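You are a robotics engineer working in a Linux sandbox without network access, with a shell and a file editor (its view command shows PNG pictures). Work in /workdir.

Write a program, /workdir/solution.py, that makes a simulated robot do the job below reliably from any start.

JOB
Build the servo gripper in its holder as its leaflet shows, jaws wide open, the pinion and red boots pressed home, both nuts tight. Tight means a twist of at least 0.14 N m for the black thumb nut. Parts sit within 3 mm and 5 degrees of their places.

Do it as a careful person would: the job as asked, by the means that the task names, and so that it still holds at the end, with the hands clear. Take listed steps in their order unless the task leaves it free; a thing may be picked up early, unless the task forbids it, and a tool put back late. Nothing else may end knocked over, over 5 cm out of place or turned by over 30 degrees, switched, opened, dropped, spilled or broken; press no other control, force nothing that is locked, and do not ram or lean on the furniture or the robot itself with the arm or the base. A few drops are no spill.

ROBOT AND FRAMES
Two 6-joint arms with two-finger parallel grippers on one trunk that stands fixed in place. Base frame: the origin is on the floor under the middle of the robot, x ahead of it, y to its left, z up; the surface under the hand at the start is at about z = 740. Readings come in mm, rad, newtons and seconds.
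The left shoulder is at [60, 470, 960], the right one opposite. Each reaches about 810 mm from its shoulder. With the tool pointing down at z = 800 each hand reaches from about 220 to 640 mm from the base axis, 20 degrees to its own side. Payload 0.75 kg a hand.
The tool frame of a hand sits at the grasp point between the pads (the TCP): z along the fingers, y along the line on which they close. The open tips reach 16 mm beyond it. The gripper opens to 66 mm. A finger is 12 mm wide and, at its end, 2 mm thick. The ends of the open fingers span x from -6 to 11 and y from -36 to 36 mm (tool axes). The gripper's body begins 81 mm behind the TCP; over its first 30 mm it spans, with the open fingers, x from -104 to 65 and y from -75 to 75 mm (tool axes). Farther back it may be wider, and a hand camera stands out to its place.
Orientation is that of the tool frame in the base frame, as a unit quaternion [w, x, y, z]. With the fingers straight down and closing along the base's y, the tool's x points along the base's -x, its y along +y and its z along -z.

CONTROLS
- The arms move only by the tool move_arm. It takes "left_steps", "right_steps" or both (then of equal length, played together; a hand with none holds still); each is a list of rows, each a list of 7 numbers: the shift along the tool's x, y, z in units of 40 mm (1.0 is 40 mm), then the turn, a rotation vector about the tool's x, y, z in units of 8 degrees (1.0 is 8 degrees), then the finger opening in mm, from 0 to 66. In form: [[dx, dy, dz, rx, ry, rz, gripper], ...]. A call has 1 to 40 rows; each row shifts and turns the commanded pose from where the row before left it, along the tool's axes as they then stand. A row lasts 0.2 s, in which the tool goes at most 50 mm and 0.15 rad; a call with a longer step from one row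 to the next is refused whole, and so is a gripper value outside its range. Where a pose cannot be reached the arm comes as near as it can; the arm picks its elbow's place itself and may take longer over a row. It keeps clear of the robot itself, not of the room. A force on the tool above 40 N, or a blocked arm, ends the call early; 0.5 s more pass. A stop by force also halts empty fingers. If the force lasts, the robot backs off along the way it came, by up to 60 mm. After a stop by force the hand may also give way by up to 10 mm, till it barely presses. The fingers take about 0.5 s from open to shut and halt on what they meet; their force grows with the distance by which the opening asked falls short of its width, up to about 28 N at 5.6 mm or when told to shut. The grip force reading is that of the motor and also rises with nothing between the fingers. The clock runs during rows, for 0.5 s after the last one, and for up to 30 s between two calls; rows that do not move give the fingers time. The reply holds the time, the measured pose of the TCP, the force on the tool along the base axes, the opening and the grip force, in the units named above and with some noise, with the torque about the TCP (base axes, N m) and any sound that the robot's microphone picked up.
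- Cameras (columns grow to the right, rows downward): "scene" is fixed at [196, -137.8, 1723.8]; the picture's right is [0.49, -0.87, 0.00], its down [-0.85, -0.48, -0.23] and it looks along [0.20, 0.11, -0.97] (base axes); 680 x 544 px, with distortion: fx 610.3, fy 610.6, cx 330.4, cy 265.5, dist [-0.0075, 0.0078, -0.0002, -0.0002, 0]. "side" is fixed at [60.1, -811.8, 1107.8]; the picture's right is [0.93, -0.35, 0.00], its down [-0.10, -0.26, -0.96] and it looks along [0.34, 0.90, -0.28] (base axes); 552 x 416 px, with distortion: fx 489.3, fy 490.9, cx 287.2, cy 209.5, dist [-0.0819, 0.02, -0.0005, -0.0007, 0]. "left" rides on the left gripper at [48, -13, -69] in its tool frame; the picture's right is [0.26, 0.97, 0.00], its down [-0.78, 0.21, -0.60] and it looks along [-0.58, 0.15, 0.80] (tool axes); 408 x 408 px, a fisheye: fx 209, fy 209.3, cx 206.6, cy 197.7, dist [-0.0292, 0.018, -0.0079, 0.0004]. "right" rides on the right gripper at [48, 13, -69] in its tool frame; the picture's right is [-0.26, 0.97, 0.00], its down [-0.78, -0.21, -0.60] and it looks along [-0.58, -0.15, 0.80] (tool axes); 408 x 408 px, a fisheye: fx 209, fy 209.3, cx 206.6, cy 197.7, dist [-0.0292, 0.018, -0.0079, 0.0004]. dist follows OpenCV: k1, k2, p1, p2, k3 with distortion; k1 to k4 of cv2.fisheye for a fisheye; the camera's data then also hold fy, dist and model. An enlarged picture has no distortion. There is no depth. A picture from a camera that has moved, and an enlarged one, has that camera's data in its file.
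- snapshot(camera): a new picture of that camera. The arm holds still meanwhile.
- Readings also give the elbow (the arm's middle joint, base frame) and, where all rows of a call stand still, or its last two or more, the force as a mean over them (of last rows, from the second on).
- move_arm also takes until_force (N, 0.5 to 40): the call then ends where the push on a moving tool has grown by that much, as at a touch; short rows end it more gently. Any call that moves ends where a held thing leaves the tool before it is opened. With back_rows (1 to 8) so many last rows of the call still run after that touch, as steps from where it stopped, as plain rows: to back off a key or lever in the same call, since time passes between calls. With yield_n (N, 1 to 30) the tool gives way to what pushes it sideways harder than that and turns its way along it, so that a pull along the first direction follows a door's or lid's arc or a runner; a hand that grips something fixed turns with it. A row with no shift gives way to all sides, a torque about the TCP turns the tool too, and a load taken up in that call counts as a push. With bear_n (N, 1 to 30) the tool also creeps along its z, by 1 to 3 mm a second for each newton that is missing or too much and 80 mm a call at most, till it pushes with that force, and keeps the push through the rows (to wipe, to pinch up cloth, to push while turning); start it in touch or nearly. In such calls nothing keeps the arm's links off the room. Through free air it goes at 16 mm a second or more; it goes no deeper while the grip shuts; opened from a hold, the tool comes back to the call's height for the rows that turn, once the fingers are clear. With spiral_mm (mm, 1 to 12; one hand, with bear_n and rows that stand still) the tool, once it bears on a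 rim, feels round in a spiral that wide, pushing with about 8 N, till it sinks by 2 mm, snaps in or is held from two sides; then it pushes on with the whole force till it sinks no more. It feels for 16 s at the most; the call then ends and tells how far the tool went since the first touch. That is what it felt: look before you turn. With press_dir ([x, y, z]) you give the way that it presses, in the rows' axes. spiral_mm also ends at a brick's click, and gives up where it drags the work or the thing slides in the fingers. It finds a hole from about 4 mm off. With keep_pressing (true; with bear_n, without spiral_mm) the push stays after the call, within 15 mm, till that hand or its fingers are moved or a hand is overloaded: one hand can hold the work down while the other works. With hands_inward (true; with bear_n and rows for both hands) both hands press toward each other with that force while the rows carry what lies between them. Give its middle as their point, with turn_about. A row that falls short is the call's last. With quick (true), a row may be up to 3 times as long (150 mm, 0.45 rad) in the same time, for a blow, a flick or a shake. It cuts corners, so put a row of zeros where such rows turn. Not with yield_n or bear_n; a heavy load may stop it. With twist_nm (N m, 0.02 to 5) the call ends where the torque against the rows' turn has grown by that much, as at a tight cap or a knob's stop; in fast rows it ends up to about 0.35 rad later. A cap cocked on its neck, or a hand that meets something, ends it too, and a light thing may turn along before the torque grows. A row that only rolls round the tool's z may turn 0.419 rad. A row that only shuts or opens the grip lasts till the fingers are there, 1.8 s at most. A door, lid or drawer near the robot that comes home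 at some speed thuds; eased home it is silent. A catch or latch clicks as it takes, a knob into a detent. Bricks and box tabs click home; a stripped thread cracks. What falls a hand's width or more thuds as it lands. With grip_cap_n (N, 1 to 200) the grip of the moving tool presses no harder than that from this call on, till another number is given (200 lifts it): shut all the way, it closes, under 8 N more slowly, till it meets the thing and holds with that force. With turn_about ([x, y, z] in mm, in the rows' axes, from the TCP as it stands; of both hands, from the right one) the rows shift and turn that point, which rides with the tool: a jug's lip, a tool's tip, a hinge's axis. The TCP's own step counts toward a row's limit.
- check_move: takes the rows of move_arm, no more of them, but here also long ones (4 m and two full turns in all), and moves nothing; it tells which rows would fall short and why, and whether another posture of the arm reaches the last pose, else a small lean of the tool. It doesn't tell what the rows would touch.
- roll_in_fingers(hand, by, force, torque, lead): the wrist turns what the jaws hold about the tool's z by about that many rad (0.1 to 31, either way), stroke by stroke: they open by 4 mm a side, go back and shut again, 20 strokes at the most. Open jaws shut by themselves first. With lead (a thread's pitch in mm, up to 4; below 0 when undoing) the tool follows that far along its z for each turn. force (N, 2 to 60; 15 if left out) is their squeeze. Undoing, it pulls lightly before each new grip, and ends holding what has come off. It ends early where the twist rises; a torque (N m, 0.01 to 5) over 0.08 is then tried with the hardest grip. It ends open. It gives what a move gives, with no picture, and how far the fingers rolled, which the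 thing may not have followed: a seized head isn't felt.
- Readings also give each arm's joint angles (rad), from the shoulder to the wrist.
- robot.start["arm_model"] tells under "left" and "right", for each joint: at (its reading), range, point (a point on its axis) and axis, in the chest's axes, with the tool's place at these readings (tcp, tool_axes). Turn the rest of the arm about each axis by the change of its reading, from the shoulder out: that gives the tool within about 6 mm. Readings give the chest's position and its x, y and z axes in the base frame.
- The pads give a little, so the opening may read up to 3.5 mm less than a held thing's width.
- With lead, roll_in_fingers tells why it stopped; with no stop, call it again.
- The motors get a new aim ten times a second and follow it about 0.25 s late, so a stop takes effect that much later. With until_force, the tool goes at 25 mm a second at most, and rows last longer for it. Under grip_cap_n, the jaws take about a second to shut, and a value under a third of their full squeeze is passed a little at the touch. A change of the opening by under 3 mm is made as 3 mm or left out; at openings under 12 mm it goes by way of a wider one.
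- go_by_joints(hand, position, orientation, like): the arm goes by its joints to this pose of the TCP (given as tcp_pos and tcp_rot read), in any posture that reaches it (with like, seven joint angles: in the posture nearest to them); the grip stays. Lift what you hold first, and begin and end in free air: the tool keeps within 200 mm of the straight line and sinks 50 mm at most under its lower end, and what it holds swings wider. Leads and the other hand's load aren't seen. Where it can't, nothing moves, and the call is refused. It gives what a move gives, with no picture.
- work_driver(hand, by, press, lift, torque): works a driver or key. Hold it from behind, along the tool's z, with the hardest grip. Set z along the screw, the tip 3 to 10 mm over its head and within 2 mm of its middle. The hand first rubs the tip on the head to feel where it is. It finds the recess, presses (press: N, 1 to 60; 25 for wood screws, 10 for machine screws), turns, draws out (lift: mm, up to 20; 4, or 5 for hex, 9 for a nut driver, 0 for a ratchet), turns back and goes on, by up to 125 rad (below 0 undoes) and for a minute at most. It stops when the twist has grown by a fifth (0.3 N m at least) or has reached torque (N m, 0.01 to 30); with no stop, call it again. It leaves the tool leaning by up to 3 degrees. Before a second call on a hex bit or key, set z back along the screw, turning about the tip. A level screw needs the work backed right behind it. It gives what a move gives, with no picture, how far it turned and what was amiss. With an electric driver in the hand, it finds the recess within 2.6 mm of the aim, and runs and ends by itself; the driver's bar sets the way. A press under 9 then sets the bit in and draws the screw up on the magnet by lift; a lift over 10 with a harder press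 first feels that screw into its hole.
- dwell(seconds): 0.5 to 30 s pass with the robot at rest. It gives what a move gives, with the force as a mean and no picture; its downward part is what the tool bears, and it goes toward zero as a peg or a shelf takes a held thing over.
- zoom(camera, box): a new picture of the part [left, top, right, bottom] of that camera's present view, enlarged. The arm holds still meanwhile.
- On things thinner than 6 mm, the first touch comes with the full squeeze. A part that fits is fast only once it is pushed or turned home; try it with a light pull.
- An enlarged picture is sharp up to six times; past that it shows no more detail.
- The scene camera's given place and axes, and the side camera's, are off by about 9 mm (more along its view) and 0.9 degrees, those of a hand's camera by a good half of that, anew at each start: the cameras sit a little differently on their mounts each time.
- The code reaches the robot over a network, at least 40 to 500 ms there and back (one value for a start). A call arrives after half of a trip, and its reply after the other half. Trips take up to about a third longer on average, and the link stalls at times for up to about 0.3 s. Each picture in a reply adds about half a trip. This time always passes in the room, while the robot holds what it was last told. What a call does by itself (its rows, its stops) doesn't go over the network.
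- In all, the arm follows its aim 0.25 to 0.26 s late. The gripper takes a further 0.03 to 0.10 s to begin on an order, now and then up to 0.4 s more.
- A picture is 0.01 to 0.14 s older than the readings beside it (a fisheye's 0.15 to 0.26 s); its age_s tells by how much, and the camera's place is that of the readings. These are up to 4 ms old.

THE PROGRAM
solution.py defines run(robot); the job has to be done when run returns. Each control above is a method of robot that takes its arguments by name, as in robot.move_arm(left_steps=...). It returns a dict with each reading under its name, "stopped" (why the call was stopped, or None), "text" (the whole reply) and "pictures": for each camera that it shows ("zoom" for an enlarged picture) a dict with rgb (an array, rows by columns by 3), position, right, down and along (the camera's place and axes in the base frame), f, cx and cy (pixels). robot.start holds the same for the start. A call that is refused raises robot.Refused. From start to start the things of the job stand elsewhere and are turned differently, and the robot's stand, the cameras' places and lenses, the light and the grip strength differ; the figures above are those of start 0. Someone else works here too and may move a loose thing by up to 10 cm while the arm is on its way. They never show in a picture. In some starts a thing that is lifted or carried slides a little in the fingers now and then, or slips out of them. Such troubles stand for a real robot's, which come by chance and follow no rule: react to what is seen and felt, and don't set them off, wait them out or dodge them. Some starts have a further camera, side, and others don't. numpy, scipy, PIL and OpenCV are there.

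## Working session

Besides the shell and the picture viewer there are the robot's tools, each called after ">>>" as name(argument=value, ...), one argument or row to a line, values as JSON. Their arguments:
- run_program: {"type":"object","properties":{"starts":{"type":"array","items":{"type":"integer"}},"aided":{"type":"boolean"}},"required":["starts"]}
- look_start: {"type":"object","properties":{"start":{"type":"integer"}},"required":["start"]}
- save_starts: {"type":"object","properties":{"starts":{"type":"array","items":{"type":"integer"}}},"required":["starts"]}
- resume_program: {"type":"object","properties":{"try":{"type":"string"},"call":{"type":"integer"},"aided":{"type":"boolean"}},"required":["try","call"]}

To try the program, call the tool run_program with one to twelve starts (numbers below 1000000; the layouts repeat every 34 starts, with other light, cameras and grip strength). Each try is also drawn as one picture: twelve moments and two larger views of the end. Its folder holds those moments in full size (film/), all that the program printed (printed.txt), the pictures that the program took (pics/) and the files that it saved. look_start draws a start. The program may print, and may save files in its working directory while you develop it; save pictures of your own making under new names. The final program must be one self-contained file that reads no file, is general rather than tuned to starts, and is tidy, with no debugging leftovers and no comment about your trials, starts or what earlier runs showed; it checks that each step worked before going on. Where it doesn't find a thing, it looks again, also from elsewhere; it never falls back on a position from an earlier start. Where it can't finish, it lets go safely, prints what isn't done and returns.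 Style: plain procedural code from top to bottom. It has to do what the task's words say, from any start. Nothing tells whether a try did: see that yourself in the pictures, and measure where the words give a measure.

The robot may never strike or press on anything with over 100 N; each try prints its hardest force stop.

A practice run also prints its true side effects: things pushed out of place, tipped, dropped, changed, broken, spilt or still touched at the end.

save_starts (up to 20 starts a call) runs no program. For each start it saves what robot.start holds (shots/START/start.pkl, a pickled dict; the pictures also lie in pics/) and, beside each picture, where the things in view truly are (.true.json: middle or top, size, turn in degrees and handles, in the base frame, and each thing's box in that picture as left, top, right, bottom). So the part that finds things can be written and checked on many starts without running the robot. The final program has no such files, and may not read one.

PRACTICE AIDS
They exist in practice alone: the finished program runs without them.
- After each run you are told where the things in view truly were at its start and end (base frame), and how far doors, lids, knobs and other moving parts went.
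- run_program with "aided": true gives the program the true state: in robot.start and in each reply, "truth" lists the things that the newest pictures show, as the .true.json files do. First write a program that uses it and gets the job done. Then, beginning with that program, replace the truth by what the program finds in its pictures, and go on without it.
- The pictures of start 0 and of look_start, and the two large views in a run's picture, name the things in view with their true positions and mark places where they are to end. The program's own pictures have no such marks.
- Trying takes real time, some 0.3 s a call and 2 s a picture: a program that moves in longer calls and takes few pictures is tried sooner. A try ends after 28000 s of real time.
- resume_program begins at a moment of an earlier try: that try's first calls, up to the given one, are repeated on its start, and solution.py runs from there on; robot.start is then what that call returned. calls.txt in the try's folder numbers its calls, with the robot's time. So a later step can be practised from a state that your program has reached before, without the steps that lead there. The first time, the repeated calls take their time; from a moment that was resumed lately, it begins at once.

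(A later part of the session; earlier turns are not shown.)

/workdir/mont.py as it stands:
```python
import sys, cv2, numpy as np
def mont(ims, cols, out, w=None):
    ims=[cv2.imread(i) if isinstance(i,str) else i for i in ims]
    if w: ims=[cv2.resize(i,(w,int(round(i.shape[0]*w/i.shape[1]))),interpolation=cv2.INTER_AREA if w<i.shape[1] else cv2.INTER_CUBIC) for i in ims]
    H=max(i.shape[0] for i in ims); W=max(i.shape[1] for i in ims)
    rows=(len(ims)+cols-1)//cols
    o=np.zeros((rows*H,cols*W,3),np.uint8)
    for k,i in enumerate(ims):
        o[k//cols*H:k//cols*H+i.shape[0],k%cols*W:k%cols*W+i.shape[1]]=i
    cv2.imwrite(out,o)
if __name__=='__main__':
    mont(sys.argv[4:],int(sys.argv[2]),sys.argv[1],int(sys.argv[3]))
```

>>> run_program(
  starts=[0,2,6,13],
  aided=true,
)

```text
start 0: the program ran to its end; ended at 12 s after 13 calls; force stops 0; side effects: none; picture: runs/003_start0/film.png
truly, at the start (base frame, mm): gripper servo middle [381.0, 93.0, 761.0], turned -78.0 degrees; guide plate middle [519.0, 86.0, 746.0], turned 10.0 degrees; gripper cover middle [408.0, -231.0, 744.0], turned 125.0 degrees; rack jaw middle [321.0, -243.0, 765.0], turned -106.0 degrees; rack jaw middle [290.0, 56.0, 765.0], turned -135.0 degrees; pinion middle [393.0, -153.0, 752.0], turned -139.0 degrees; finger boot middle [578.0, -190.0, 749.0], turned 178.0 degrees; black thumb nut middle [414.0, -97.0, 748.0], turned -86.0 degrees; finger boot middle [503.0, -173.0, 749.0], turned 71.0 degrees; black thumb nut middle [594.0, -50.0, 748.0], turned -105.0 degrees; yellow gear motor middle [405.0, -325.0, 751.0], turned -90.0 degrees; battery middle [328.0, -325.0, 747.0], turned -86.0 degrees; battery middle [286.0, -325.0, 747.0],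 turned -93.0 degrees; rover wheel middle [406.0, -405.0, 771.0], turned 0.0 degrees; gripper housing middle [485.0, -55.0, 778.0], turned -90.0 degrees; bumper middle [303.0, -435.0, 749.0], turned -96.0 degrees
truly, at the end (base frame, mm): gripper servo middle [381.0, 93.0, 761.0], turned -78.0 degrees; guide plate middle [519.0, 86.0, 746.0], turned 10.0 degrees; gripper cover middle [408.0, -231.0, 744.0], turned 125.0 degrees; rack jaw middle [321.0, -243.0, 765.0], turned -106.0 degrees; rack jaw middle [290.0, 56.0, 765.0], turned -135.0 degrees; pinion middle [393.0, -153.0, 752.0], turned -139.0 degrees; finger boot middle [578.0, -190.0, 749.0], turned 178.0 degrees; black thumb nut middle [414.0, -97.0, 748.0], turned -86.0 degrees; finger boot middle [503.0, -173.0, 749.0], turned 71.0 degrees; black thumb nut middle [594.0, -50.0, 748.0], turned -105.0 degrees; gripper housing middle [485.0, -55.0, 778.0], turned -90.0 degrees; leaflet middle [741.0, -65.0, 873.0], turned -90.0 degrees; yellow gear motor middle [405.0, -325.0, 751.0], turned -90.0 degrees; controller deck middle [546.0, -346.0, 750.0], turned -93.0 degrees; battery middle [328.0, -325.0, 747.0], turned -86.0 degrees; battery middle [286.0, -325.0, 747.0], turned -93.0 degrees
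ray([-0.5122,  0.8543,  0.0893]), 'down': array([0.5131, 0.221 , 0.8293]), 'along': array([ 0.6888,  0.4705, -0.5516]), 'f': 209.0, 'cx': 206.6, 'cy': 197.7, 'fy': 209.3, 'dist': array([-0.0292,  0.018 , -0.0079,  0.0004]), 'model': 'fisheye', 'age_s': 0.253, 'rgb': (408, 408, 3)}
shot right [104, 104, 304, 304] 3.06 1.67 times; it has an f, cx and cy of its own {'position': array([428.8, -94.1, 910.5]), 'right': array([-0.5121,  0.8543,  0.0892]), 'down': array([0.5133, 0.2211, 0.8292]), 'along': array([ 0.6887,  0.4704, -0.5518]), 'f': 349.3, 'cx': 210.2, 'cy': 188.4, 'age_s': 0.235, 'rgb': (408, 408, 3)}
shot right [0, 0, 408, 408] 2.81 0.46 times; it has an f, cx and cy of its own {'position': array([428.8, -94.1, 910.4]), 'right': array([-0.5121,  0.8543,  0.0892]), 'down': array([0.5135, 0.2213, 0.829 ]), 'along': array([ 0.6886,  0.4703, -0.5521]), 'f': 95.1, 'cx': 203.8, 'cy': 203.8, 'age_s': 0.249, 'rgb': (408, 408, 3)}
shot right [0, 150, 150, 300] 2.51 0.77 times; it has an f, cx and cy of its own {'position': array([428.7, -94.2, 910.2]), 'right': array([-0.5121,  0.8543,  0.0891]), 'down': array([0.5137, 0.2215, 0.8288]), 'along': array([ 0.6884,  0.4701, -0.5524]), 'f': 161.7, 'cx': 346.6, 'cy': 61.0, 'age_s': 0.253, 'rgb': (408, 408, 3)}
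right [485. -55. 858.] 1 4.59 9.5 [486.5, -55.4, 860.7] [0.161, -0.376, 0.91, 0.067] None
shot right None 2.21 taken {'position': array([428.4, -94.5, 909.4]), 'right': array([-0.5114,  0.8548,  0.0881]), 'down': array([0.5173, 0.2244, 0.8259]), 'along': array([ 0.6862,  0.4679, -0.5569]), 'f': 209.0, 'cx': 206.6, 'cy': 197.7, 'fy': 209.3, 'dist': array([-0.0292,  0.018 , -0.0079,  0.0004]), 'model': 'fisheye', 'age_s': 0.234, 'rgb': (408, 408, 3)}
shot right [104, 104, 304, 304] 1.97 1.67 times; it has an f, cx and cy of its own {'position': array([428.3, -94.5, 909.3]), 'right': array([-0.5114,  0.8548,  0.088 ]), 'down': array([0.5174, 0.2245, 0.8258]), 'along': array([ 0.6862,  0.4679, -0.5571]), 'f': 349.3, 'cx': 210.2, 'cy': 188.4, 'age_s': 0.239, 'rgb': (408, 408, 3)}
right [485. -55. 858.] 1 3.18 11.7 [486.8, -55.9, 860.3] [0.161, -0.377, 0.91, 0.065] None
shot right [104, 104, 304, 304] 2.0 1.67 times; it has an f, cx and cy of its own {'position': array([428.6, -94.9, 909. ]), 'right': array([-0.5116,  0.855 ,  0.0848]), 'down': array([0.516 , 0.2268, 0.8261]), 'along': array([ 0.6871,  0.4664, -0.5572]), 'f': 349.3, 'cx': 210.2, 'cy': 188.4, 'age_s': 0.253, 'rgb': (408, 408, 3)}
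1798183228.745396

start 2: the program ran to its end; ended at 12 s after 13 calls; force stops 0; side effects: none; picture: runs/003_start2/film.png
truly, at the start (base frame, mm): gripper servo middle [377.0, -57.0, 761.0], turned -120.0 degrees; guide plate middle [494.0, 130.0, 746.0], turned -96.0 degrees; gripper cover middle [440.0, -165.0, 744.0], turned -132.0 degrees; rack jaw middle [359.0, 136.0, 765.0], turned 73.0 degrees; rack jaw middle [289.0, 196.0, 765.0], turned -169.0 degrees; pinion middle [356.0, -218.0, 752.0], turned -147.0 degrees; finger boot middle [287.0, 3.0, 749.0], turned 113.0 degrees; black thumb nut middle [521.0, -109.0, 748.0], turned -80.0 degrees; finger boot middle [399.0, 72.0, 749.0], turned -171.0 degrees; black thumb nut middle [312.0, 57.0, 748.0], turned -32.0 degrees; battery middle [328.0, -275.0, 747.0], turned -86.0 degrees; gripper housing middle [485.0, -5.0, 778.0], turned -90.0 degrees; battery middle [286.0, -275.0, 747.0], turned -93.0 degrees; yellow gear motor middle [405.0, -275.0, 751.0], turned -90.0 degrees; rover wheel middle [406.0, -355.0, 771.0], turned 0.0 degrees; bumper middle [303.0, -385.0, 749.0], turned -96.0 degrees
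truly, at the end (base frame, mm): gripper servo middle [377.0, -57.0, 761.0], turned -120.0 degrees; guide plate middle [494.0, 130.0, 746.0], turned -96.0 degrees; gripper cover middle [440.0, -165.0, 744.0], turned -132.0 degrees; rack jaw middle [359.0, 136.0, 765.0], turned 73.0 degrees; rack jaw middle [289.0, 196.0, 765.0], turned -169.0 degrees; pinion middle [356.0, -218.0, 752.0], turned -147.0 degrees; finger boot middle [287.0, 3.0, 749.0], turned 113.0 degrees; black thumb nut middle [521.0, -109.0, 748.0], turned -80.0 degrees; finger boot middle [399.0, 72.0, 749.0], turned -171.0 degrees; black thumb nut middle [312.0, 57.0, 748.0], turned -32.0 degrees; gripper housing middle [485.0, -5.0, 778.0], turned -90.0 degrees; leaflet middle [727.0, -66.0, 873.0], turned -87.0 degrees; yellow gear motor middle [405.0, -275.0, 751.0], turned -90.0 degrees; controller deck middle [546.0, -296.0, 750.0], turned -93.0 degrees; battery middle [328.0, -275.0, 747.0], turned -86.0 degrees; battery middle [286.0, -275.0, 747.0], turned -93.0 degrees
array([-0.514 ,  0.8532,  0.0887]), 'down': array([0.5133, 0.2231, 0.8288]), 'along': array([ 0.6873,  0.4715, -0.5526]), 'f': 209.0, 'cx': 206.6, 'cy': 197.7, 'fy': 209.3, 'dist': array([-0.0292,  0.018 , -0.0079,  0.0004]), 'model': 'fisheye', 'age_s': 0.169, 'rgb': (408, 408, 3)}
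shot right [104, 104, 304, 304] 2.24 1.67 times; it has an f, cx and cy of its own {'position': array([427.4, -41.2, 909. ]), 'right': array([-0.5139,  0.8533,  0.0887]), 'down': array([0.5135, 0.2232, 0.8286]), 'along': array([ 0.6872,  0.4714, -0.5529]), 'f': 349.3, 'cx': 210.2, 'cy': 188.4, 'age_s': 0.188, 'rgb': (408, 408, 3)}
shot right [0, 0, 408, 408] 2.73 0.46 times; it has an f, cx and cy of its own {'position': array([427.4, -41.3, 908.9]), 'right': array([-0.5139,  0.8533,  0.0886]), 'down': array([0.5137, 0.2233, 0.8285]), 'along': array([ 0.6871,  0.4712, -0.5531]), 'f': 95.1, 'cx': 203.8, 'cy': 203.8, 'age_s': 0.183, 'rgb': (408, 408, 3)}
shot right [0, 150, 150, 300] 4.17 0.77 times; it has an f, cx and cy of its own {'position': array([427.4, -41.3, 908.7]), 'right': array([-0.5138,  0.8533,  0.0886]), 'down': array([0.5138, 0.2235, 0.8283]), 'along': array([ 0.687 ,  0.4711, -0.5533]), 'f': 161.7, 'cx': 346.6, 'cy': 61.0, 'age_s': 0.188, 'rgb': (408, 408, 3)}
right [485.  -5. 858.] 1 2.62 9.5 [483.9, -3.0, 857.3] [0.16, -0.377, 0.91, 0.067] None
shot right None 2.6 taken {'position': array([426.8, -41.8, 906.1]), 'right': array([-0.5135,  0.8536,  0.0879]), 'down': array([0.5162, 0.2255, 0.8263]), 'along': array([ 0.6854,  0.4697, -0.5564]), 'f': 209.0, 'cx': 206.6, 'cy': 197.7, 'fy': 209.3, 'dist': array([-0.0292,  0.018 , -0.0079,  0.0004]), 'model': 'fisheye', 'age_s': 0.189, 'rgb': (408, 408, 3)}
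shot right [104, 104, 304, 304] 2.91 1.67 times; it has an f, cx and cy of its own {'position': array([426.8, -41.8, 906. ]), 'right': array([-0.5135,  0.8536,  0.0879]), 'down': array([0.5164, 0.2256, 0.8261]), 'along': array([ 0.6853,  0.4696, -0.5566]), 'f': 349.3, 'cx': 210.2, 'cy': 188.4, 'age_s': 0.194, 'rgb': (408, 408, 3)}
right [485.  -5. 858.] 1 3.42 11.7 [483.7, -3.1, 856.7] [0.159, -0.377, 0.91, 0.067] None
shot right [104, 104, 304, 304] 1.99 1.67 times; it has an f, cx and cy of its own {'position': array([426.7, -42. , 905.7]), 'right': array([-0.5135,  0.8536,  0.0878]), 'down': array([0.5173, 0.2263, 0.8254]), 'along': array([ 0.6845,  0.4693, -0.5578]), 'f': 349.3, 'cx': 210.2, 'cy': 188.4, 'age_s': 0.191, 'rgb': (408, 408, 3)}
1798183248.8150568

start 6: the program ran to its end; ended at 12 s after 13 calls; force stops 0; side effects: none; picture: runs/003_start6/film.png
truly, at the start (base frame, mm): gripper servo middle [284.0, -4.0, 761.0], turned 27.0 degrees; guide plate middle [410.0, 127.0, 746.0], turned -15.0 degrees; gripper cover middle [375.0, 2.0, 744.0], turned -138.0 degrees; rack jaw middle [283.0, -114.0, 765.0], turned -113.0 degrees; rack jaw middle [290.0, 87.0, 765.0], turned -107.0 degrees; pinion middle [428.0, -101.0, 752.0], turned -39.0 degrees; finger boot middle [512.0, -130.0, 749.0], turned -58.0 degrees; black thumb nut middle [551.0, 89.0, 748.0], turned -120.0 degrees; finger boot middle [583.0, 14.0, 749.0], turned 71.0 degrees; black thumb nut middle [375.0, -84.0, 748.0], turned -36.0 degrees; battery middle [328.0, -275.0, 747.0], turned -86.0 degrees; battery middle [286.0, -275.0, 747.0], turned -93.0 degrees; yellow gear motor middle [405.0, -275.0, 751.0], turned -90.0 degrees; gripper housing middle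 [485.0, -5.0, 778.0], turned -90.0 degrees; rover wheel middle [406.0, -355.0, 771.0], turned 0.0 degrees; bumper middle [303.0, -385.0, 749.0], turned -96.0 degrees
truly, at the end (base frame, mm): gripper servo middle [284.0, -4.0, 761.0], turned 27.0 degrees; guide plate middle [410.0, 127.0, 746.0], turned -15.0 degrees; gripper cover middle [375.0, 2.0, 744.0], turned -138.0 degrees; rack jaw middle [283.0, -114.0, 765.0], turned -113.0 degrees; rack jaw middle [290.0, 87.0, 765.0], turned -107.0 degrees; pinion middle [428.0, -101.0, 752.0], turned -39.0 degrees; finger boot middle [512.0, -130.0, 749.0], turned -58.0 degrees; black thumb nut middle [551.0, 89.0, 748.0], turned -120.0 degrees; finger boot middle [583.0, 14.0, 749.0], turned 71.0 degrees; black thumb nut middle [375.0, -84.0, 748.0], turned -36.0 degrees; gripper housing middle [485.0, -5.0, 778.0], turned -90.0 degrees; leaflet middle [741.0, -15.0, 873.0], turned -90.0 degrees; yellow gear motor middle [405.0, -275.0, 751.0], turned -90.0 degrees; controller deck middle [546.0, -296.0, 750.0], turned -93.0 degrees; battery middle [328.0, -275.0, 747.0], turned -86.0 degrees; battery middle [286.0, -275.0, 747.0], turned -93.0 degrees
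array([-0.5164,  0.8517,  0.0887]), 'down': array([0.5128, 0.2245, 0.8287]), 'along': array([ 0.6859,  0.4734, -0.5526]), 'f': 209.0, 'cx': 206.6, 'cy': 197.7, 'fy': 209.3, 'dist': array([-0.0292,  0.018 , -0.0079,  0.0004]), 'model': 'fisheye', 'age_s': 0.173, 'rgb': (408, 408, 3)}
shot right [104, 104, 304, 304] 3.08 1.67 times; it has an f, cx and cy of its own {'position': array([429.9, -40.3, 908.4]), 'right': array([-0.5163,  0.8518,  0.0886]), 'down': array([0.5129, 0.2246, 0.8285]), 'along': array([ 0.6858,  0.4733, -0.5529]), 'f': 349.3, 'cx': 210.2, 'cy': 188.4, 'age_s': 0.174, 'rgb': (408, 408, 3)}
shot right [0, 0, 408, 408] 2.05 0.46 times; it has an f, cx and cy of its own {'position': array([429.9, -40.3, 908.2]), 'right': array([-0.5163,  0.8518,  0.0885]), 'down': array([0.5131, 0.2248, 0.8283]), 'along': array([ 0.6857,  0.4731, -0.5531]), 'f': 95.1, 'cx': 203.8, 'cy': 203.8, 'age_s': 0.176, 'rgb': (408, 408, 3)}
shot right [0, 150, 150, 300] 1.91 0.77 times; it has an f, cx and cy of its own {'position': array([429.9, -40.4, 908.1]), 'right': array([-0.5162,  0.8519,  0.0885]), 'down': array([0.5133, 0.225 , 0.8282]), 'along': array([ 0.6856,  0.473 , -0.5534]), 'f': 161.7, 'cx': 346.6, 'cy': 61.0, 'age_s': 0.178, 'rgb': (408, 408, 3)}
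right [485.  -5. 858.] 1 4.12 9.2 [481.6, -4.3, 859.0] [0.157, -0.379, 0.91, 0.067] None
shot right None 2.77 taken {'position': array([428.9, -41.2, 905.3]), 'right': array([-0.5171,  0.8515,  0.0877]), 'down': array([0.5181, 0.2297, 0.824 ]), 'along': array([ 0.6814,  0.4714, -0.5599]), 'f': 209.0, 'cx': 206.6, 'cy': 197.7, 'fy': 209.3, 'dist': array([-0.0292,  0.018 , -0.0079,  0.0004]), 'model': 'fisheye', 'age_s': 0.167, 'rgb': (408, 408, 3)}
shot right [104, 104, 304, 304] 2.92 1.67 times; it has an f, cx and cy of its own {'position': array([429. , -41.2, 905.3]), 'right': array([-0.517 ,  0.8515,  0.0877]), 'down': array([0.5181, 0.2297, 0.824 ]), 'along': array([ 0.6814,  0.4714, -0.5599]), 'f': 349.3, 'cx': 210.2, 'cy': 188.4, 'age_s': 0.179, 'rgb': (408, 408, 3)}
right [485.  -5. 858.] 1 2.9 11.4 [481.7, -4.3, 858.8] [0.157, -0.379, 0.91, 0.067] None
shot right [104, 104, 304, 304] 2.66 1.67 times; it has an f, cx and cy of its own {'position': array([429. , -41.3, 905.2]), 'right': array([-0.5171,  0.8515,  0.0876]), 'down': array([0.5182, 0.2299, 0.8238]), 'along': array([ 0.6813,  0.4714, -0.56  ]), 'f': 349.3, 'cx': 210.2, 'cy': 188.4, 'age_s': 0.181, 'rgb': (408, 408, 3)}
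1798183240.235403

start 13: the program ran to its end; ended at 11 s after 13 calls; force stops 0; side effects: none; picture: runs/003_start13/film.png
truly, at the start (base frame, mm): gripper servo middle [335.0, -252.0, 761.0], turned -72.0 degrees; guide plate middle [449.0, 81.0, 746.0], turned -98.0 degrees; gripper cover middle [569.0, -225.0, 744.0], turned -67.0 degrees; rack jaw middle [550.0, 50.0, 765.0], turned 174.0 degrees; rack jaw middle [291.0, 48.0, 765.0], turned 8.0 degrees; pinion middle [333.0, -69.0, 752.0], turned -17.0 degrees; finger boot middle [343.0, -139.0, 749.0], turned 179.0 degrees; black thumb nut middle [591.0, -104.0, 748.0], turned -140.0 degrees; finger boot middle [287.0, -47.0, 749.0], turned 153.0 degrees; black thumb nut middle [458.0, -268.0, 748.0], turned -179.0 degrees; rover wheel middle [406.0, -405.0, 771.0], turned 0.0 degrees; yellow gear motor middle [405.0, -325.0, 751.0], turned -90.0 degrees; controller deck middle [546.0, -346.0, 750.0], turned -93.0 degrees; gripper housing middle [485.0, -55.0, 778.0], turned -90.0 degrees; battery middle [328.0, -325.0, 747.0], turned -86.0 degrees; bumper middle [303.0, -435.0, 749.0], turned -96.0 degrees
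truly, at the end (base frame, mm): gripper servo middle [335.0, -252.0, 761.0], turned -72.0 degrees; guide plate middle [449.0, 81.0, 746.0], turned -98.0 degrees; gripper cover middle [569.0, -225.0, 744.0], turned -67.0 degrees; rack jaw middle [550.0, 50.0, 765.0], turned 174.0 degrees; rack jaw middle [291.0, 48.0, 765.0], turned 8.0 degrees; pinion middle [333.0, -69.0, 752.0], turned -17.0 degrees; finger boot middle [343.0, -139.0, 749.0], turned 179.0 degrees; black thumb nut middle [591.0, -104.0, 748.0], turned -140.0 degrees; finger boot middle [287.0, -47.0, 749.0], turned 153.0 degrees; black thumb nut middle [458.0, -268.0, 748.0], turned -179.0 degrees; gripper housing middle [485.0, -55.0, 778.0], turned -90.0 degrees; leaflet middle [741.0, -74.0, 873.0], turned -88.0 degrees; yellow gear motor middle [405.0, -325.0, 751.0], turned -90.0 degrees; controller deck middle [546.0, -346.0, 750.0], turned -93.0 degrees; battery middle [328.0, -325.0, 747.0], turned -86.0 degrees; battery middle [286.0, -325.0, 747.0], turned -93.0 degrees
ray([-0.5135,  0.8544,  0.0797]), 'down': array([0.5099, 0.229 , 0.8291]), 'along': array([ 0.6902,  0.4665, -0.5532]), 'f': 209.0, 'cx': 206.6, 'cy': 197.7, 'fy': 209.3, 'dist': array([-0.0292,  0.018 , -0.0079,  0.0004]), 'model': 'fisheye', 'age_s': 0.218, 'rgb': (408, 408, 3)}
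shot right [104, 104, 304, 304] 2.89 1.67 times; it has an f, cx and cy of its own {'position': array([430.9, -95.7, 912. ]), 'right': array([-0.5135,  0.8544,  0.0797]), 'down': array([0.51  , 0.2292, 0.8291]), 'along': array([ 0.6901,  0.4664, -0.5533]), 'f': 349.3, 'cx': 210.2, 'cy': 188.4, 'age_s': 0.219, 'rgb': (408, 408, 3)}
shot right [0, 0, 408, 408] 3.05 0.46 times; it has an f, cx and cy of its own {'position': array([430.9, -95.7, 911.9]), 'right': array([-0.5135,  0.8544,  0.0796]), 'down': array([0.51  , 0.2293, 0.829 ]), 'along': array([ 0.6901,  0.4664, -0.5534]), 'f': 95.1, 'cx': 203.8, 'cy': 203.8, 'age_s': 0.213, 'rgb': (408, 408, 3)}
shot right [0, 150, 150, 300] 2.46 0.77 times; it has an f, cx and cy of its own {'position': array([430.9, -95.8, 911.8]), 'right': array([-0.5135,  0.8544,  0.0796]), 'down': array([0.5101, 0.2294, 0.8289]), 'along': array([ 0.69  ,  0.4663, -0.5536]), 'f': 161.7, 'cx': 346.6, 'cy': 61.0, 'age_s': 0.213, 'rgb': (408, 408, 3)}
right [485. -55. 858.] 1 2.78 8.6 [487.5, -55.9, 861.2] [0.163, -0.376, 0.91, 0.064] None
shot right None 3.86 taken {'position': array([430.3, -95.5, 909.8]), 'right': array([-0.5126,  0.8546,  0.0828]), 'down': array([0.5115, 0.2264, 0.8289]), 'along': array([ 0.6897,  0.4672, -0.5532]), 'f': 209.0, 'cx': 206.6, 'cy': 197.7, 'fy': 209.3, 'dist': array([-0.0292,  0.018 , -0.0079,  0.0004]), 'model': 'fisheye', 'age_s': 0.199, 'rgb': (408, 408, 3)}
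shot right [104, 104, 304, 304] 2.53 1.67 times; it has an f, cx and cy of its own {'position': array([430.3, -95.5, 909.7]), 'right': array([-0.5126,  0.8546,  0.0828]), 'down': array([0.5115, 0.2265, 0.8289]), 'along': array([ 0.6897,  0.4672, -0.5533]), 'f': 349.3, 'cx': 210.2, 'cy': 188.4, 'age_s': 0.223, 'rgb': (408, 408, 3)}
right [485. -55. 858.] 1 2.85 10.3 [487.0, -57.8, 858.8] [0.16, -0.377, 0.91, 0.059] None
shot right [104, 104, 304, 304] 1.92 1.67 times; it has an f, cx and cy of its own {'position': array([430. , -96.9, 908.1]), 'right': array([-0.5124,  0.8556,  0.0742]), 'down': array([0.5135, 0.2358, 0.8251]), 'along': array([ 0.6884,  0.4609, -0.5602]), 'f': 349.3, 'cx': 210.2, 'cy': 188.4, 'age_s': 0.226, 'rgb': (408, 408, 3)}
1798183218.088756
```

```bash
cd /workdir; ls runs; for r in runs/00[3-6]*; do head -1 $r/printed.txt; tail -1 $r/printed.txt; done; cat runs/003*/printed.txt; ls runs/003*/pics
```

```text
002_start0
003_start0
003_start13
003_start2
003_start6
/workdir/runs/003_start0 2 1798183179.1651754
1798183228.745396
/workdir/runs/003_start13 2 1798183171.1437085
1798183218.088756
/workdir/runs/003_start2 2 1798183203.8025117
1798183248.8150568
/workdir/runs/003_start6 2 1798183191.1440585
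1798183240.235403
/workdir/runs/003_start0 2 1798183179.1651754
left [300, 330, 1050] 8 6.24 2.3 [301.3, 329.0, 1049.5] [-0.002, -0.002, 1.0, -0.003] None
shot scene None 5.36 taken {'position': array([ 196. , -137.8, 1723.8]), 'right': array([ 0.4906, -0.8714,  0.    ]), 'down': array([-0.8473, -0.477 , -0.2338]), 'along': array([ 0.2037,  0.1147, -0.9723]), 'f': 610.3, 'cx': 330.4, 'cy': 265.5, 'fy': 610.6, 'dist': array([-0.0075,  0.0078, -0.0002, -0.0002,  0.    ]), 'model': 'radial', 'age_s': 0.079, 'rgb': (544, 680, 3)}
[{'name': 'gripper servo', 'centre': [381.0, 93.0, 761.0], 'size': [54.0, 20.0, 42.0], 'yaw': -78.0, 'tilt': 0, 'foot_top_z': [740.0, 782.0]}, {'name': 'guide plate', 'centre': [519.0, 86.0, 746.0], 'size': [100.0, 84.0, 12.0], 'yaw': 10.0, 'tilt': 0, 'foot_top_z': [740.0, 752.0]}]
right [485. -55. 918.] 7 7.15 5.1 [483.9, -58.6, 916.5] [0.156, -0.376, 0.911, 0.063] None
right [485. -55. 858.] 2 3.55 6.3 [487.1, -54.6, 863.0] [0.164, -0.376, 0.91, 0.067] None
shot right None 4.95 taken {'position': array([428.8, -94. , 910.7]), 'right': array([-0.5122,  0.8543,  0.0893]), 'down': array([0.5131, 0.221 , 0.8293]), 'along': array([ 0.6888,  0.4705, -0.5516]), 'f': 209.0, 'cx': 206.6, 'cy': 197.7, 'fy': 209.3, 'dist': array([-0.0292,  0.018 , -0.0079,  0.0004]), 'model': 'fisheye', 'age_s': 0.253, 'rgb': (408, 408, 3)}
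shot right [104, 104, 304, 304] 3.06 1.67 times; it has an f, cx and cy of its own {'position': array([428.8, -94.1, 910.5]), 'right': array([-0.5121,  0.8543,  0.0892]), 'down': array([0.5133, 0.2211, 0.8292]), 'along': array([ 0.6887,  0.4704, -0.5518]), 'f': 349.3, 'cx': 210.2, 'cy': 188.4, 'age_s': 0.235, 'rgb': (408, 408, 3)}
shot right [0, 0, 408, 408] 2.81 0.46 times; it has an f, cx and cy of its own {'position': array([428.8, -94.1, 910.4]), 'right': array([-0.5121,  0.8543,  0.0892]), 'down': array([0.5135, 0.2213, 0.829 ]), 'along': array([ 0.6886,  0.4703, -0.5521]), 'f': 95.1, 'cx': 203.8, 'cy': 203.8, 'age_s': 0.249, 'rgb': (408, 408, 3)}
shot right [0, 150, 150, 300] 2.51 0.77 times; it has an f, cx and cy of its own {'position': array([428.7, -94.2, 910.2]), 'right': array([-0.5121,  0.8543,  0.0891]), 'down': array([0.5137, 0.2215, 0.8288]), 'along': array([ 0.6884,  0.4701, -0.5524]), 'f': 161.7, 'cx': 346.6, 'cy': 61.0, 'age_s': 0.253, 'rgb': (408, 408, 3)}
right [485. -55. 858.] 1 4.59 9.5 [486.5, -55.4, 860.7] [0.161, -0.376, 0.91, 0.067] None
shot right None 2.21 taken {'position': array([428.4, -94.5, 909.4]), 'right': array([-0.5114,  0.8548,  0.0881]), 'down': array([0.5173, 0.2244, 0.8259]), 'along': array([ 0.6862,  0.4679, -0.5569]), 'f': 209.0, 'cx': 206.6, 'cy': 197.7, 'fy': 209.3, 'dist': array([-0.0292,  0.018 , -0.0079,  0.0004]), 'model': 'fisheye', 'age_s': 0.234, 'rgb': (408, 408, 3)}
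shot right [104, 104, 304, 304] 1.97 1.67 times; it has an f, cx and cy of its own {'position': array([428.3, -94.5, 909.3]), 'right': array([-0.5114,  0.8548,  0.088 ]), 'down': array([0.5174, 0.2245, 0.8258]), 'along': array([ 0.6862,  0.4679, -0.5571]), 'f': 349.3, 'cx': 210.2, 'cy': 188.4, 'age_s': 0.239, 'rgb': (408, 408, 3)}
right [485. -55. 858.] 1 3.18 11.7 [486.8, -55.9, 860.3] [0.161, -0.377, 0.91, 0.065] None
shot right [104, 104, 304, 304] 2.0 1.67 times; it has an f, cx and cy of its own {'position': array([428.6, -94.9, 909. ]), 'right': array([-0.5116,  0.855 ,  0.0848]), 'down': array([0.516 , 0.2268, 0.8261]), 'along': array([ 0.6871,  0.4664, -0.5572]), 'f': 349.3, 'cx': 210.2, 'cy': 188.4, 'age_s': 0.253, 'rgb': (408, 408, 3)}
1798183228.745396
/workdir/runs/003_start13 2 1798183171.1437085
left [300, 330, 1050] 8 6.19 2.3 [300.7, 325.9, 1051.0] [0.002, 0.001, 1.0, -0.004] None
shot scene None 4.92 taken {'position': array([ 225.2, -281.4, 1709.2]), 'right': array([ 0.852 , -0.5235,  0.    ]), 'down': array([-0.5055, -0.8228, -0.2599]), 'along': array([ 0.136 ,  0.2214, -0.9656]), 'f': 613.6, 'cx': 330.4, 'cy': 265.5, 'fy': 613.9, 'dist': array([-0.0075,  0.0078, -0.0002, -0.0002,  0.    ]), 'model': 'radial', 'age_s': 0.018, 'rgb': (544, 680, 3)}
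[{'name': 'gripper servo', 'centre': [335.0, -252.0, 761.0], 'size': [54.0, 20.0, 42.0], 'yaw': -72.0, 'tilt': 0, 'foot_top_z': [740.0, 782.0]}, {'name': 'guide plate', 'centre': [449.0, 81.0, 746.0], 'size': [100.0, 84.0, 12.0], 'yaw': -98.0, 'tilt': 0, 'foot_top_z': [740.0, 752.0]}]
right [485. -55. 918.] 9 6.44 5.1 [486.3, -56.9, 917.9] [0.157, -0.375, 0.911, 0.062] None
right [485. -55. 858.] 2 2.89 6.2 [488.0, -55.9, 864.2] [0.164, -0.377, 0.91, 0.062] None
shot right None 4.16 taken {'position': array([430.9, -95.7, 912.1]), 'right': array([-0.5135,  0.8544,  0.0797]), 'down': array([0.5099, 0.229 , 0.8291]), 'along': array([ 0.6902,  0.4665, -0.5532]), 'f': 209.0, 'cx': 206.6, 'cy': 197.7, 'fy': 209.3, 'dist': array([-0.0292,  0.018 , -0.0079,  0.0004]), 'model': 'fisheye', 'age_s': 0.218, 'rgb': (408, 408, 3)}
shot right [104, 104, 304, 304] 2.89 1.67 times; it has an f, cx and cy of its own {'position': array([430.9, -95.7, 912. ]), 'right': array([-0.5135,  0.8544,  0.0797]), 'down': array([0.51  , 0.2292, 0.8291]), 'along': array([ 0.6901,  0.4664, -0.5533]), 'f': 349.3, 'cx': 210.2, 'cy': 188.4, 'age_s': 0.219, 'rgb': (408, 408, 3)}
shot right [0, 0, 408, 408] 3.05 0.46 times; it has an f, cx and cy of its own {'position': array([430.9, -95.7, 911.9]), 'right': array([-0.5135,  0.8544,  0.0796]), 'down': array([0.51  , 0.2293, 0.829 ]), 'along': array([ 0.6901,  0.4664, -0.5534]), 'f': 95.1, 'cx': 203.8, 'cy': 203.8, 'age_s': 0.213, 'rgb': (408, 408, 3)}
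shot right [0, 150, 150, 300] 2.46 0.77 times; it has an f, cx and cy of its own {'position': array([430.9, -95.8, 911.8]), 'right': array([-0.5135,  0.8544,  0.0796]), 'down': array([0.5101, 0.2294, 0.8289]), 'along': array([ 0.69  ,  0.4663, -0.5536]), 'f': 161.7, 'cx': 346.6, 'cy': 61.0, 'age_s': 0.213, 'rgb': (408, 408, 3)}
right [485. -55. 858.] 1 2.78 8.6 [487.5, -55.9, 861.2] [0.163, -0.376, 0.91, 0.064] None
shot right None 3.86 taken {'position': array([430.3, -95.5, 909.8]), 'right': array([-0.5126,  0.8546,  0.0828]), 'down': array([0.5115, 0.2264, 0.8289]), 'along': array([ 0.6897,  0.4672, -0.5532]), 'f': 209.0, 'cx': 206.6, 'cy': 197.7, 'fy': 209.3, 'dist': array([-0.0292,  0.018 , -0.0079,  0.0004]), 'model': 'fisheye', 'age_s': 0.199, 'rgb': (408, 408, 3)}
shot right [104, 104, 304, 304] 2.53 1.67 times; it has an f, cx and cy of its own {'position': array([430.3, -95.5, 909.7]), 'right': array([-0.5126,  0.8546,  0.0828]), 'down': array([0.5115, 0.2265, 0.8289]), 'along': array([ 0.6897,  0.4672, -0.5533]), 'f': 349.3, 'cx': 210.2, 'cy': 188.4, 'age_s': 0.223, 'rgb': (408, 408, 3)}
right [485. -55. 858.] 1 2.85 10.3 [487.0, -57.8, 858.8] [0.16, -0.377, 0.91, 0.059] None
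shot right [104, 104, 304, 304] 1.92 1.67 times; it has an f, cx and cy of its own {'position': array([430. , -96.9, 908.1]), 'right': array([-0.5124,  0.8556,  0.0742]), 'down': array([0.5135, 0.2358, 0.8251]), 'along': array([ 0.6884,  0.4609, -0.5602]), 'f': 349.3, 'cx': 210.2, 'cy': 188.4, 'age_s': 0.226, 'rgb': (408, 408, 3)}
1798183218.088756
/workdir/runs/003_start2 2 1798183203.8025117
left [300, 330, 1050] 6 5.42 1.9 [300.9, 328.9, 1046.6] [-0.001, 0.0, 1.0, 0.0] None
shot scene None 5.22 taken {'position': array([ 611.8, -159.3, 1701. ]), 'right': array([0.5905, 0.807 , 0.    ]), 'down': array([ 0.7594, -0.5557, -0.3384]), 'along': array([-0.2731,  0.1998, -0.941 ]), 'f': 491.6, 'cx': 330.4, 'cy': 265.5, 'fy': 491.8, 'dist': array([-0.0075,  0.0078, -0.0002, -0.0002,  0.    ]), 'model': 'radial', 'age_s': 0.034, 'rgb': (544, 680, 3)}
[{'name': 'gripper servo', 'centre': [377.0, -57.0, 761.0], 'size': [54.0, 20.0, 42.0], 'yaw': -120.0, 'tilt': 0, 'foot_top_z': [740.0, 782.0]}, {'name': 'guide plate', 'centre': [494.0, 130.0, 746.0], 'size': [100.0, 84.0, 12.0], 'yaw': -96.0, 'tilt': 0, 'foot_top_z': [740.0, 752.0]}]
right [485.  -5. 918.] 7 6.41 5.1 [482.5, -2.4, 917.5] [0.157, -0.376, 0.911, 0.065] None
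right [485.  -5. 858.] 2 2.63 6.3 [484.0, -1.5, 861.2] [0.162, -0.377, 0.909, 0.067] None
shot right None 2.64 taken {'position': array([427.4, -41.2, 909.1]), 'right': array([-0.514 ,  0.8532,  0.0887]), 'down': array([0.5133, 0.2231, 0.8288]), 'along': array([ 0.6873,  0.4715, -0.5526]), 'f': 209.0, 'cx': 206.6, 'cy': 197.7, 'fy': 209.3, 'dist': array([-0.0292,  0.018 , -0.0079,  0.0004]), 'model': 'fisheye', 'age_s': 0.169, 'rgb': (408, 408, 3)}
shot right [104, 104, 304, 304] 2.24 1.67 times; it has an f, cx and cy of its own {'position': array([427.4, -41.2, 909. ]), 'right': array([-0.5139,  0.8533,  0.0887]), 'down': array([0.5135, 0.2232, 0.8286]), 'along': array([ 0.6872,  0.4714, -0.5529]), 'f': 349.3, 'cx': 210.2, 'cy': 188.4, 'age_s': 0.188, 'rgb': (408, 408, 3)}
shot right [0, 0, 408, 408] 2.73 0.46 times; it has an f, cx and cy of its own {'position': array([427.4, -41.3, 908.9]), 'right': array([-0.5139,  0.8533,  0.0886]), 'down': array([0.5137, 0.2233, 0.8285]), 'along': array([ 0.6871,  0.4712, -0.5531]), 'f': 95.1, 'cx': 203.8, 'cy': 203.8, 'age_s': 0.183, 'rgb': (408, 408, 3)}
shot right [0, 150, 150, 300] 4.17 0.77 times; it has an f, cx and cy of its own {'position': array([427.4, -41.3, 908.7]), 'right': array([-0.5138,  0.8533,  0.0886]), 'down': array([0.5138, 0.2235, 0.8283]), 'along': array([ 0.687 ,  0.4711, -0.5533]), 'f': 161.7, 'cx': 346.6, 'cy': 61.0, 'age_s': 0.188, 'rgb': (408, 408, 3)}
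right [485.  -5. 858.] 1 2.62 9.5 [483.9, -3.0, 857.3] [0.16, -0.377, 0.91, 0.067] None
shot right None 2.6 taken {'position': array([426.8, -41.8, 906.1]), 'right': array([-0.5135,  0.8536,  0.0879]), 'down': array([0.5162, 0.2255, 0.8263]), 'along': array([ 0.6854,  0.4697, -0.5564]), 'f': 209.0, 'cx': 206.6, 'cy': 197.7, 'fy': 209.3, 'dist': array([-0.0292,  0.018 , -0.0079,  0.0004]), 'model': 'fisheye', 'age_s': 0.189, 'rgb': (408, 408, 3)}
shot right [104, 104, 304, 304] 2.91 1.67 times; it has an f, cx and cy of its own {'position': array([426.8, -41.8, 906. ]), 'right': array([-0.5135,  0.8536,  0.0879]), 'down': array([0.5164, 0.2256, 0.8261]), 'along': array([ 0.6853,  0.4696, -0.5566]), 'f': 349.3, 'cx': 210.2, 'cy': 188.4, 'age_s': 0.194, 'rgb': (408, 408, 3)}
right [485.  -5. 858.] 1 3.42 11.7 [483.7, -3.1, 856.7] [0.159, -0.377, 0.91, 0.067] None
shot right [104, 104, 304, 304] 1.99 1.67 times; it has an f, cx and cy of its own {'position': array([426.7, -42. , 905.7]), 'right': array([-0.5135,  0.8536,  0.0878]), 'down': array([0.5173, 0.2263, 0.8254]), 'along': array([ 0.6845,  0.4693, -0.5578]), 'f': 349.3, 'cx': 210.2, 'cy': 188.4, 'age_s': 0.191, 'rgb': (408, 408, 3)}
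1798183248.8150568
/workdir/runs/003_start6 2 1798183191.1440585
left [300, 330, 1050] 6 6.54 1.9 [300.6, 327.7, 1046.1] [-0.004, 0.0, 1.0, -0.001] None
shot scene None 5.5 taken {'position': array([ 254.8,  -59.5, 1736.5]), 'right': array([ 0.3174, -0.9483,  0.    ]), 'down': array([-0.9402, -0.3147, -0.1304]), 'along': array([ 0.1237,  0.0414, -0.9915]), 'f': 541.7, 'cx': 330.4, 'cy': 265.5, 'fy': 541.9, 'dist': array([-0.0075,  0.0078, -0.0002, -0.0002,  0.    ]), 'model': 'radial', 'age_s': 0.029, 'rgb': (544, 680, 3)}
[{'name': 'gripper servo', 'centre': [284.0, -4.0, 761.0], 'size': [54.0, 20.0, 42.0], 'yaw': 27.0, 'tilt': 0, 'foot_top_z': [740.0, 782.0]}, {'name': 'guide plate', 'centre': [410.0, 127.0, 746.0], 'size': [100.0, 84.0, 12.0], 'yaw': -15.0, 'tilt': 0, 'foot_top_z': [740.0, 752.0]}]
right [485.  -5. 918.] 7 5.65 4.7 [481.9, -5.6, 918.2] [0.156, -0.375, 0.911, 0.063] None
right [485.  -5. 858.] 2 3.13 5.9 [483.2, -3.3, 863.5] [0.162, -0.377, 0.909, 0.067] None
shot right None 5.86 taken {'position': array([429.9, -40.2, 908.6]), 'right': array([-0.5164,  0.8517,  0.0887]), 'down': array([0.5128, 0.2245, 0.8287]), 'along': array([ 0.6859,  0.4734, -0.5526]), 'f': 209.0, 'cx': 206.6, 'cy': 197.7, 'fy': 209.3, 'dist': array([-0.0292,  0.018 , -0.0079,  0.0004]), 'model': 'fisheye', 'age_s': 0.173, 'rgb': (408, 408, 3)}
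shot right [104, 104, 304, 304] 3.08 1.67 times; it has an f, cx and cy of its own {'position': array([429.9, -40.3, 908.4]), 'right': array([-0.5163,  0.8518,  0.0886]), 'down': array([0.5129, 0.2246, 0.8285]), 'along': array([ 0.6858,  0.4733, -0.5529]), 'f': 349.3, 'cx': 210.2, 'cy': 188.4, 'age_s': 0.174, 'rgb': (408, 408, 3)}
shot right [0, 0, 408, 408] 2.05 0.46 times; it has an f, cx and cy of its own {'position': array([429.9, -40.3, 908.2]), 'right': array([-0.5163,  0.8518,  0.0885]), 'down': array([0.5131, 0.2248, 0.8283]), 'along': array([ 0.6857,  0.4731, -0.5531]), 'f': 95.1, 'cx': 203.8, 'cy': 203.8, 'age_s': 0.176, 'rgb': (408, 408, 3)}
shot right [0, 150, 150, 300] 1.91 0.77 times; it has an f, cx and cy of its own {'position': array([429.9, -40.4, 908.1]), 'right': array([-0.5162,  0.8519,  0.0885]), 'down': array([0.5133, 0.225 , 0.8282]), 'along': array([ 0.6856,  0.473 , -0.5534]), 'f': 161.7, 'cx': 346.6, 'cy': 61.0, 'age_s': 0.178, 'rgb': (408, 408, 3)}
right [485.  -5. 858.] 1 4.12 9.2 [481.6, -4.3, 859.0] [0.157, -0.379, 0.91, 0.067] None
shot right None 2.77 taken {'position': array([428.9, -41.2, 905.3]), 'right': array([-0.5171,  0.8515,  0.0877]), 'down': array([0.5181, 0.2297, 0.824 ]), 'along': array([ 0.6814,  0.4714, -0.5599]), 'f': 209.0, 'cx': 206.6, 'cy': 197.7, 'fy': 209.3, 'dist': array([-0.0292,  0.018 , -0.0079,  0.0004]), 'model': 'fisheye', 'age_s': 0.167, 'rgb': (408, 408, 3)}
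shot right [104, 104, 304, 304] 2.92 1.67 times; it has an f, cx and cy of its own {'position': array([429. , -41.2, 905.3]), 'right': array([-0.517 ,  0.8515,  0.0877]), 'down': array([0.5181, 0.2297, 0.824 ]), 'along': array([ 0.6814,  0.4714, -0.5599]), 'f': 349.3, 'cx': 210.2, 'cy': 188.4, 'age_s': 0.179, 'rgb': (408, 408, 3)}
right [485.  -5. 858.] 1 2.9 11.4 [481.7, -4.3, 858.8] [0.157, -0.379, 0.91, 0.067] None
shot right [104, 104, 304, 304] 2.66 1.67 times; it has an f, cx and cy of its own {'position': array([429. , -41.3, 905.2]), 'right': array([-0.5171,  0.8515,  0.0876]), 'down': array([0.5182, 0.2299, 0.8238]), 'along': array([ 0.6813,  0.4714, -0.56  ]), 'f': 349.3, 'cx': 210.2, 'cy': 188.4, 'age_s': 0.181, 'rgb': (408, 408, 3)}
1798183240.235403
runs/003_start0/pics:
000_left.json
000_left.png
000_right.json
000_right.png
000_scene.json
000_scene.png
000_side.json
000_side.png
002_scene.json
002_scene.png
005_right.json
005_right.png
006_zoom.json
006_zoom.png
007_zoom.json
007_zoom.png
008_zoom.json
008_zoom.png
011_right.json
011_right.png
012_zoom.json
012_zoom.png
014_zoom.json
014_zoom.png

runs/003_start13/pics:
000_left.json
000_left.png
000_right.json
000_right.png
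000_scene.json
000_scene.png
000_side.json
000_side.png
002_scene.json
002_scene.png
005_right.json
005_right.png
006_zoom.json
006_zoom.png
007_zoom.json
007_zoom.png
008_zoom.json
008_zoom.png
011_right.json
011_right.png
012_zoom.json
012_zoom.png
014_zoom.json
014_zoom.png

runs/003_start2/pics:
000_left.json
000_left.png
000_right.json
000_right.png
000_scene.json
000_scene.png
000_side.json
000_side.png
002_scene.json
002_scene.png
005_right.json
005_right.png
006_zoom.json
006_zoom.png
007_zoom.json
007_zoom.png
009_zoom.json
009_zoom.png
011_right.json
011_right.png
012_zoom.json
012_zoom.png
014_zoom.json
014_zoom.png

runs/003_start6/pics:
000_left.json
000_left.png
000_right.json
000_right.png
000_scene.json
000_scene.png
000_side.json
000_side.png
002_scene.json
002_scene.png
005_right.json
005_right.png
006_zoom.json
006_zoom.png
007_zoom.json
007_zoom.png
008_zoom.json
008_zoom.png
011_right.json
011_right.png
012_zoom.json
012_zoom.png
014_zoom.json
014_zoom.png
```

```bash
cd /workdir; P=runs/003_start0/pics; python3 mont.py v/a.png 3 600 $P/005_right.png $P/006_zoom.png $P/007_zoom.png $P/011_right.png $P/012_zoom.png $P/014_zoom.png
```

```text
(no output)
```

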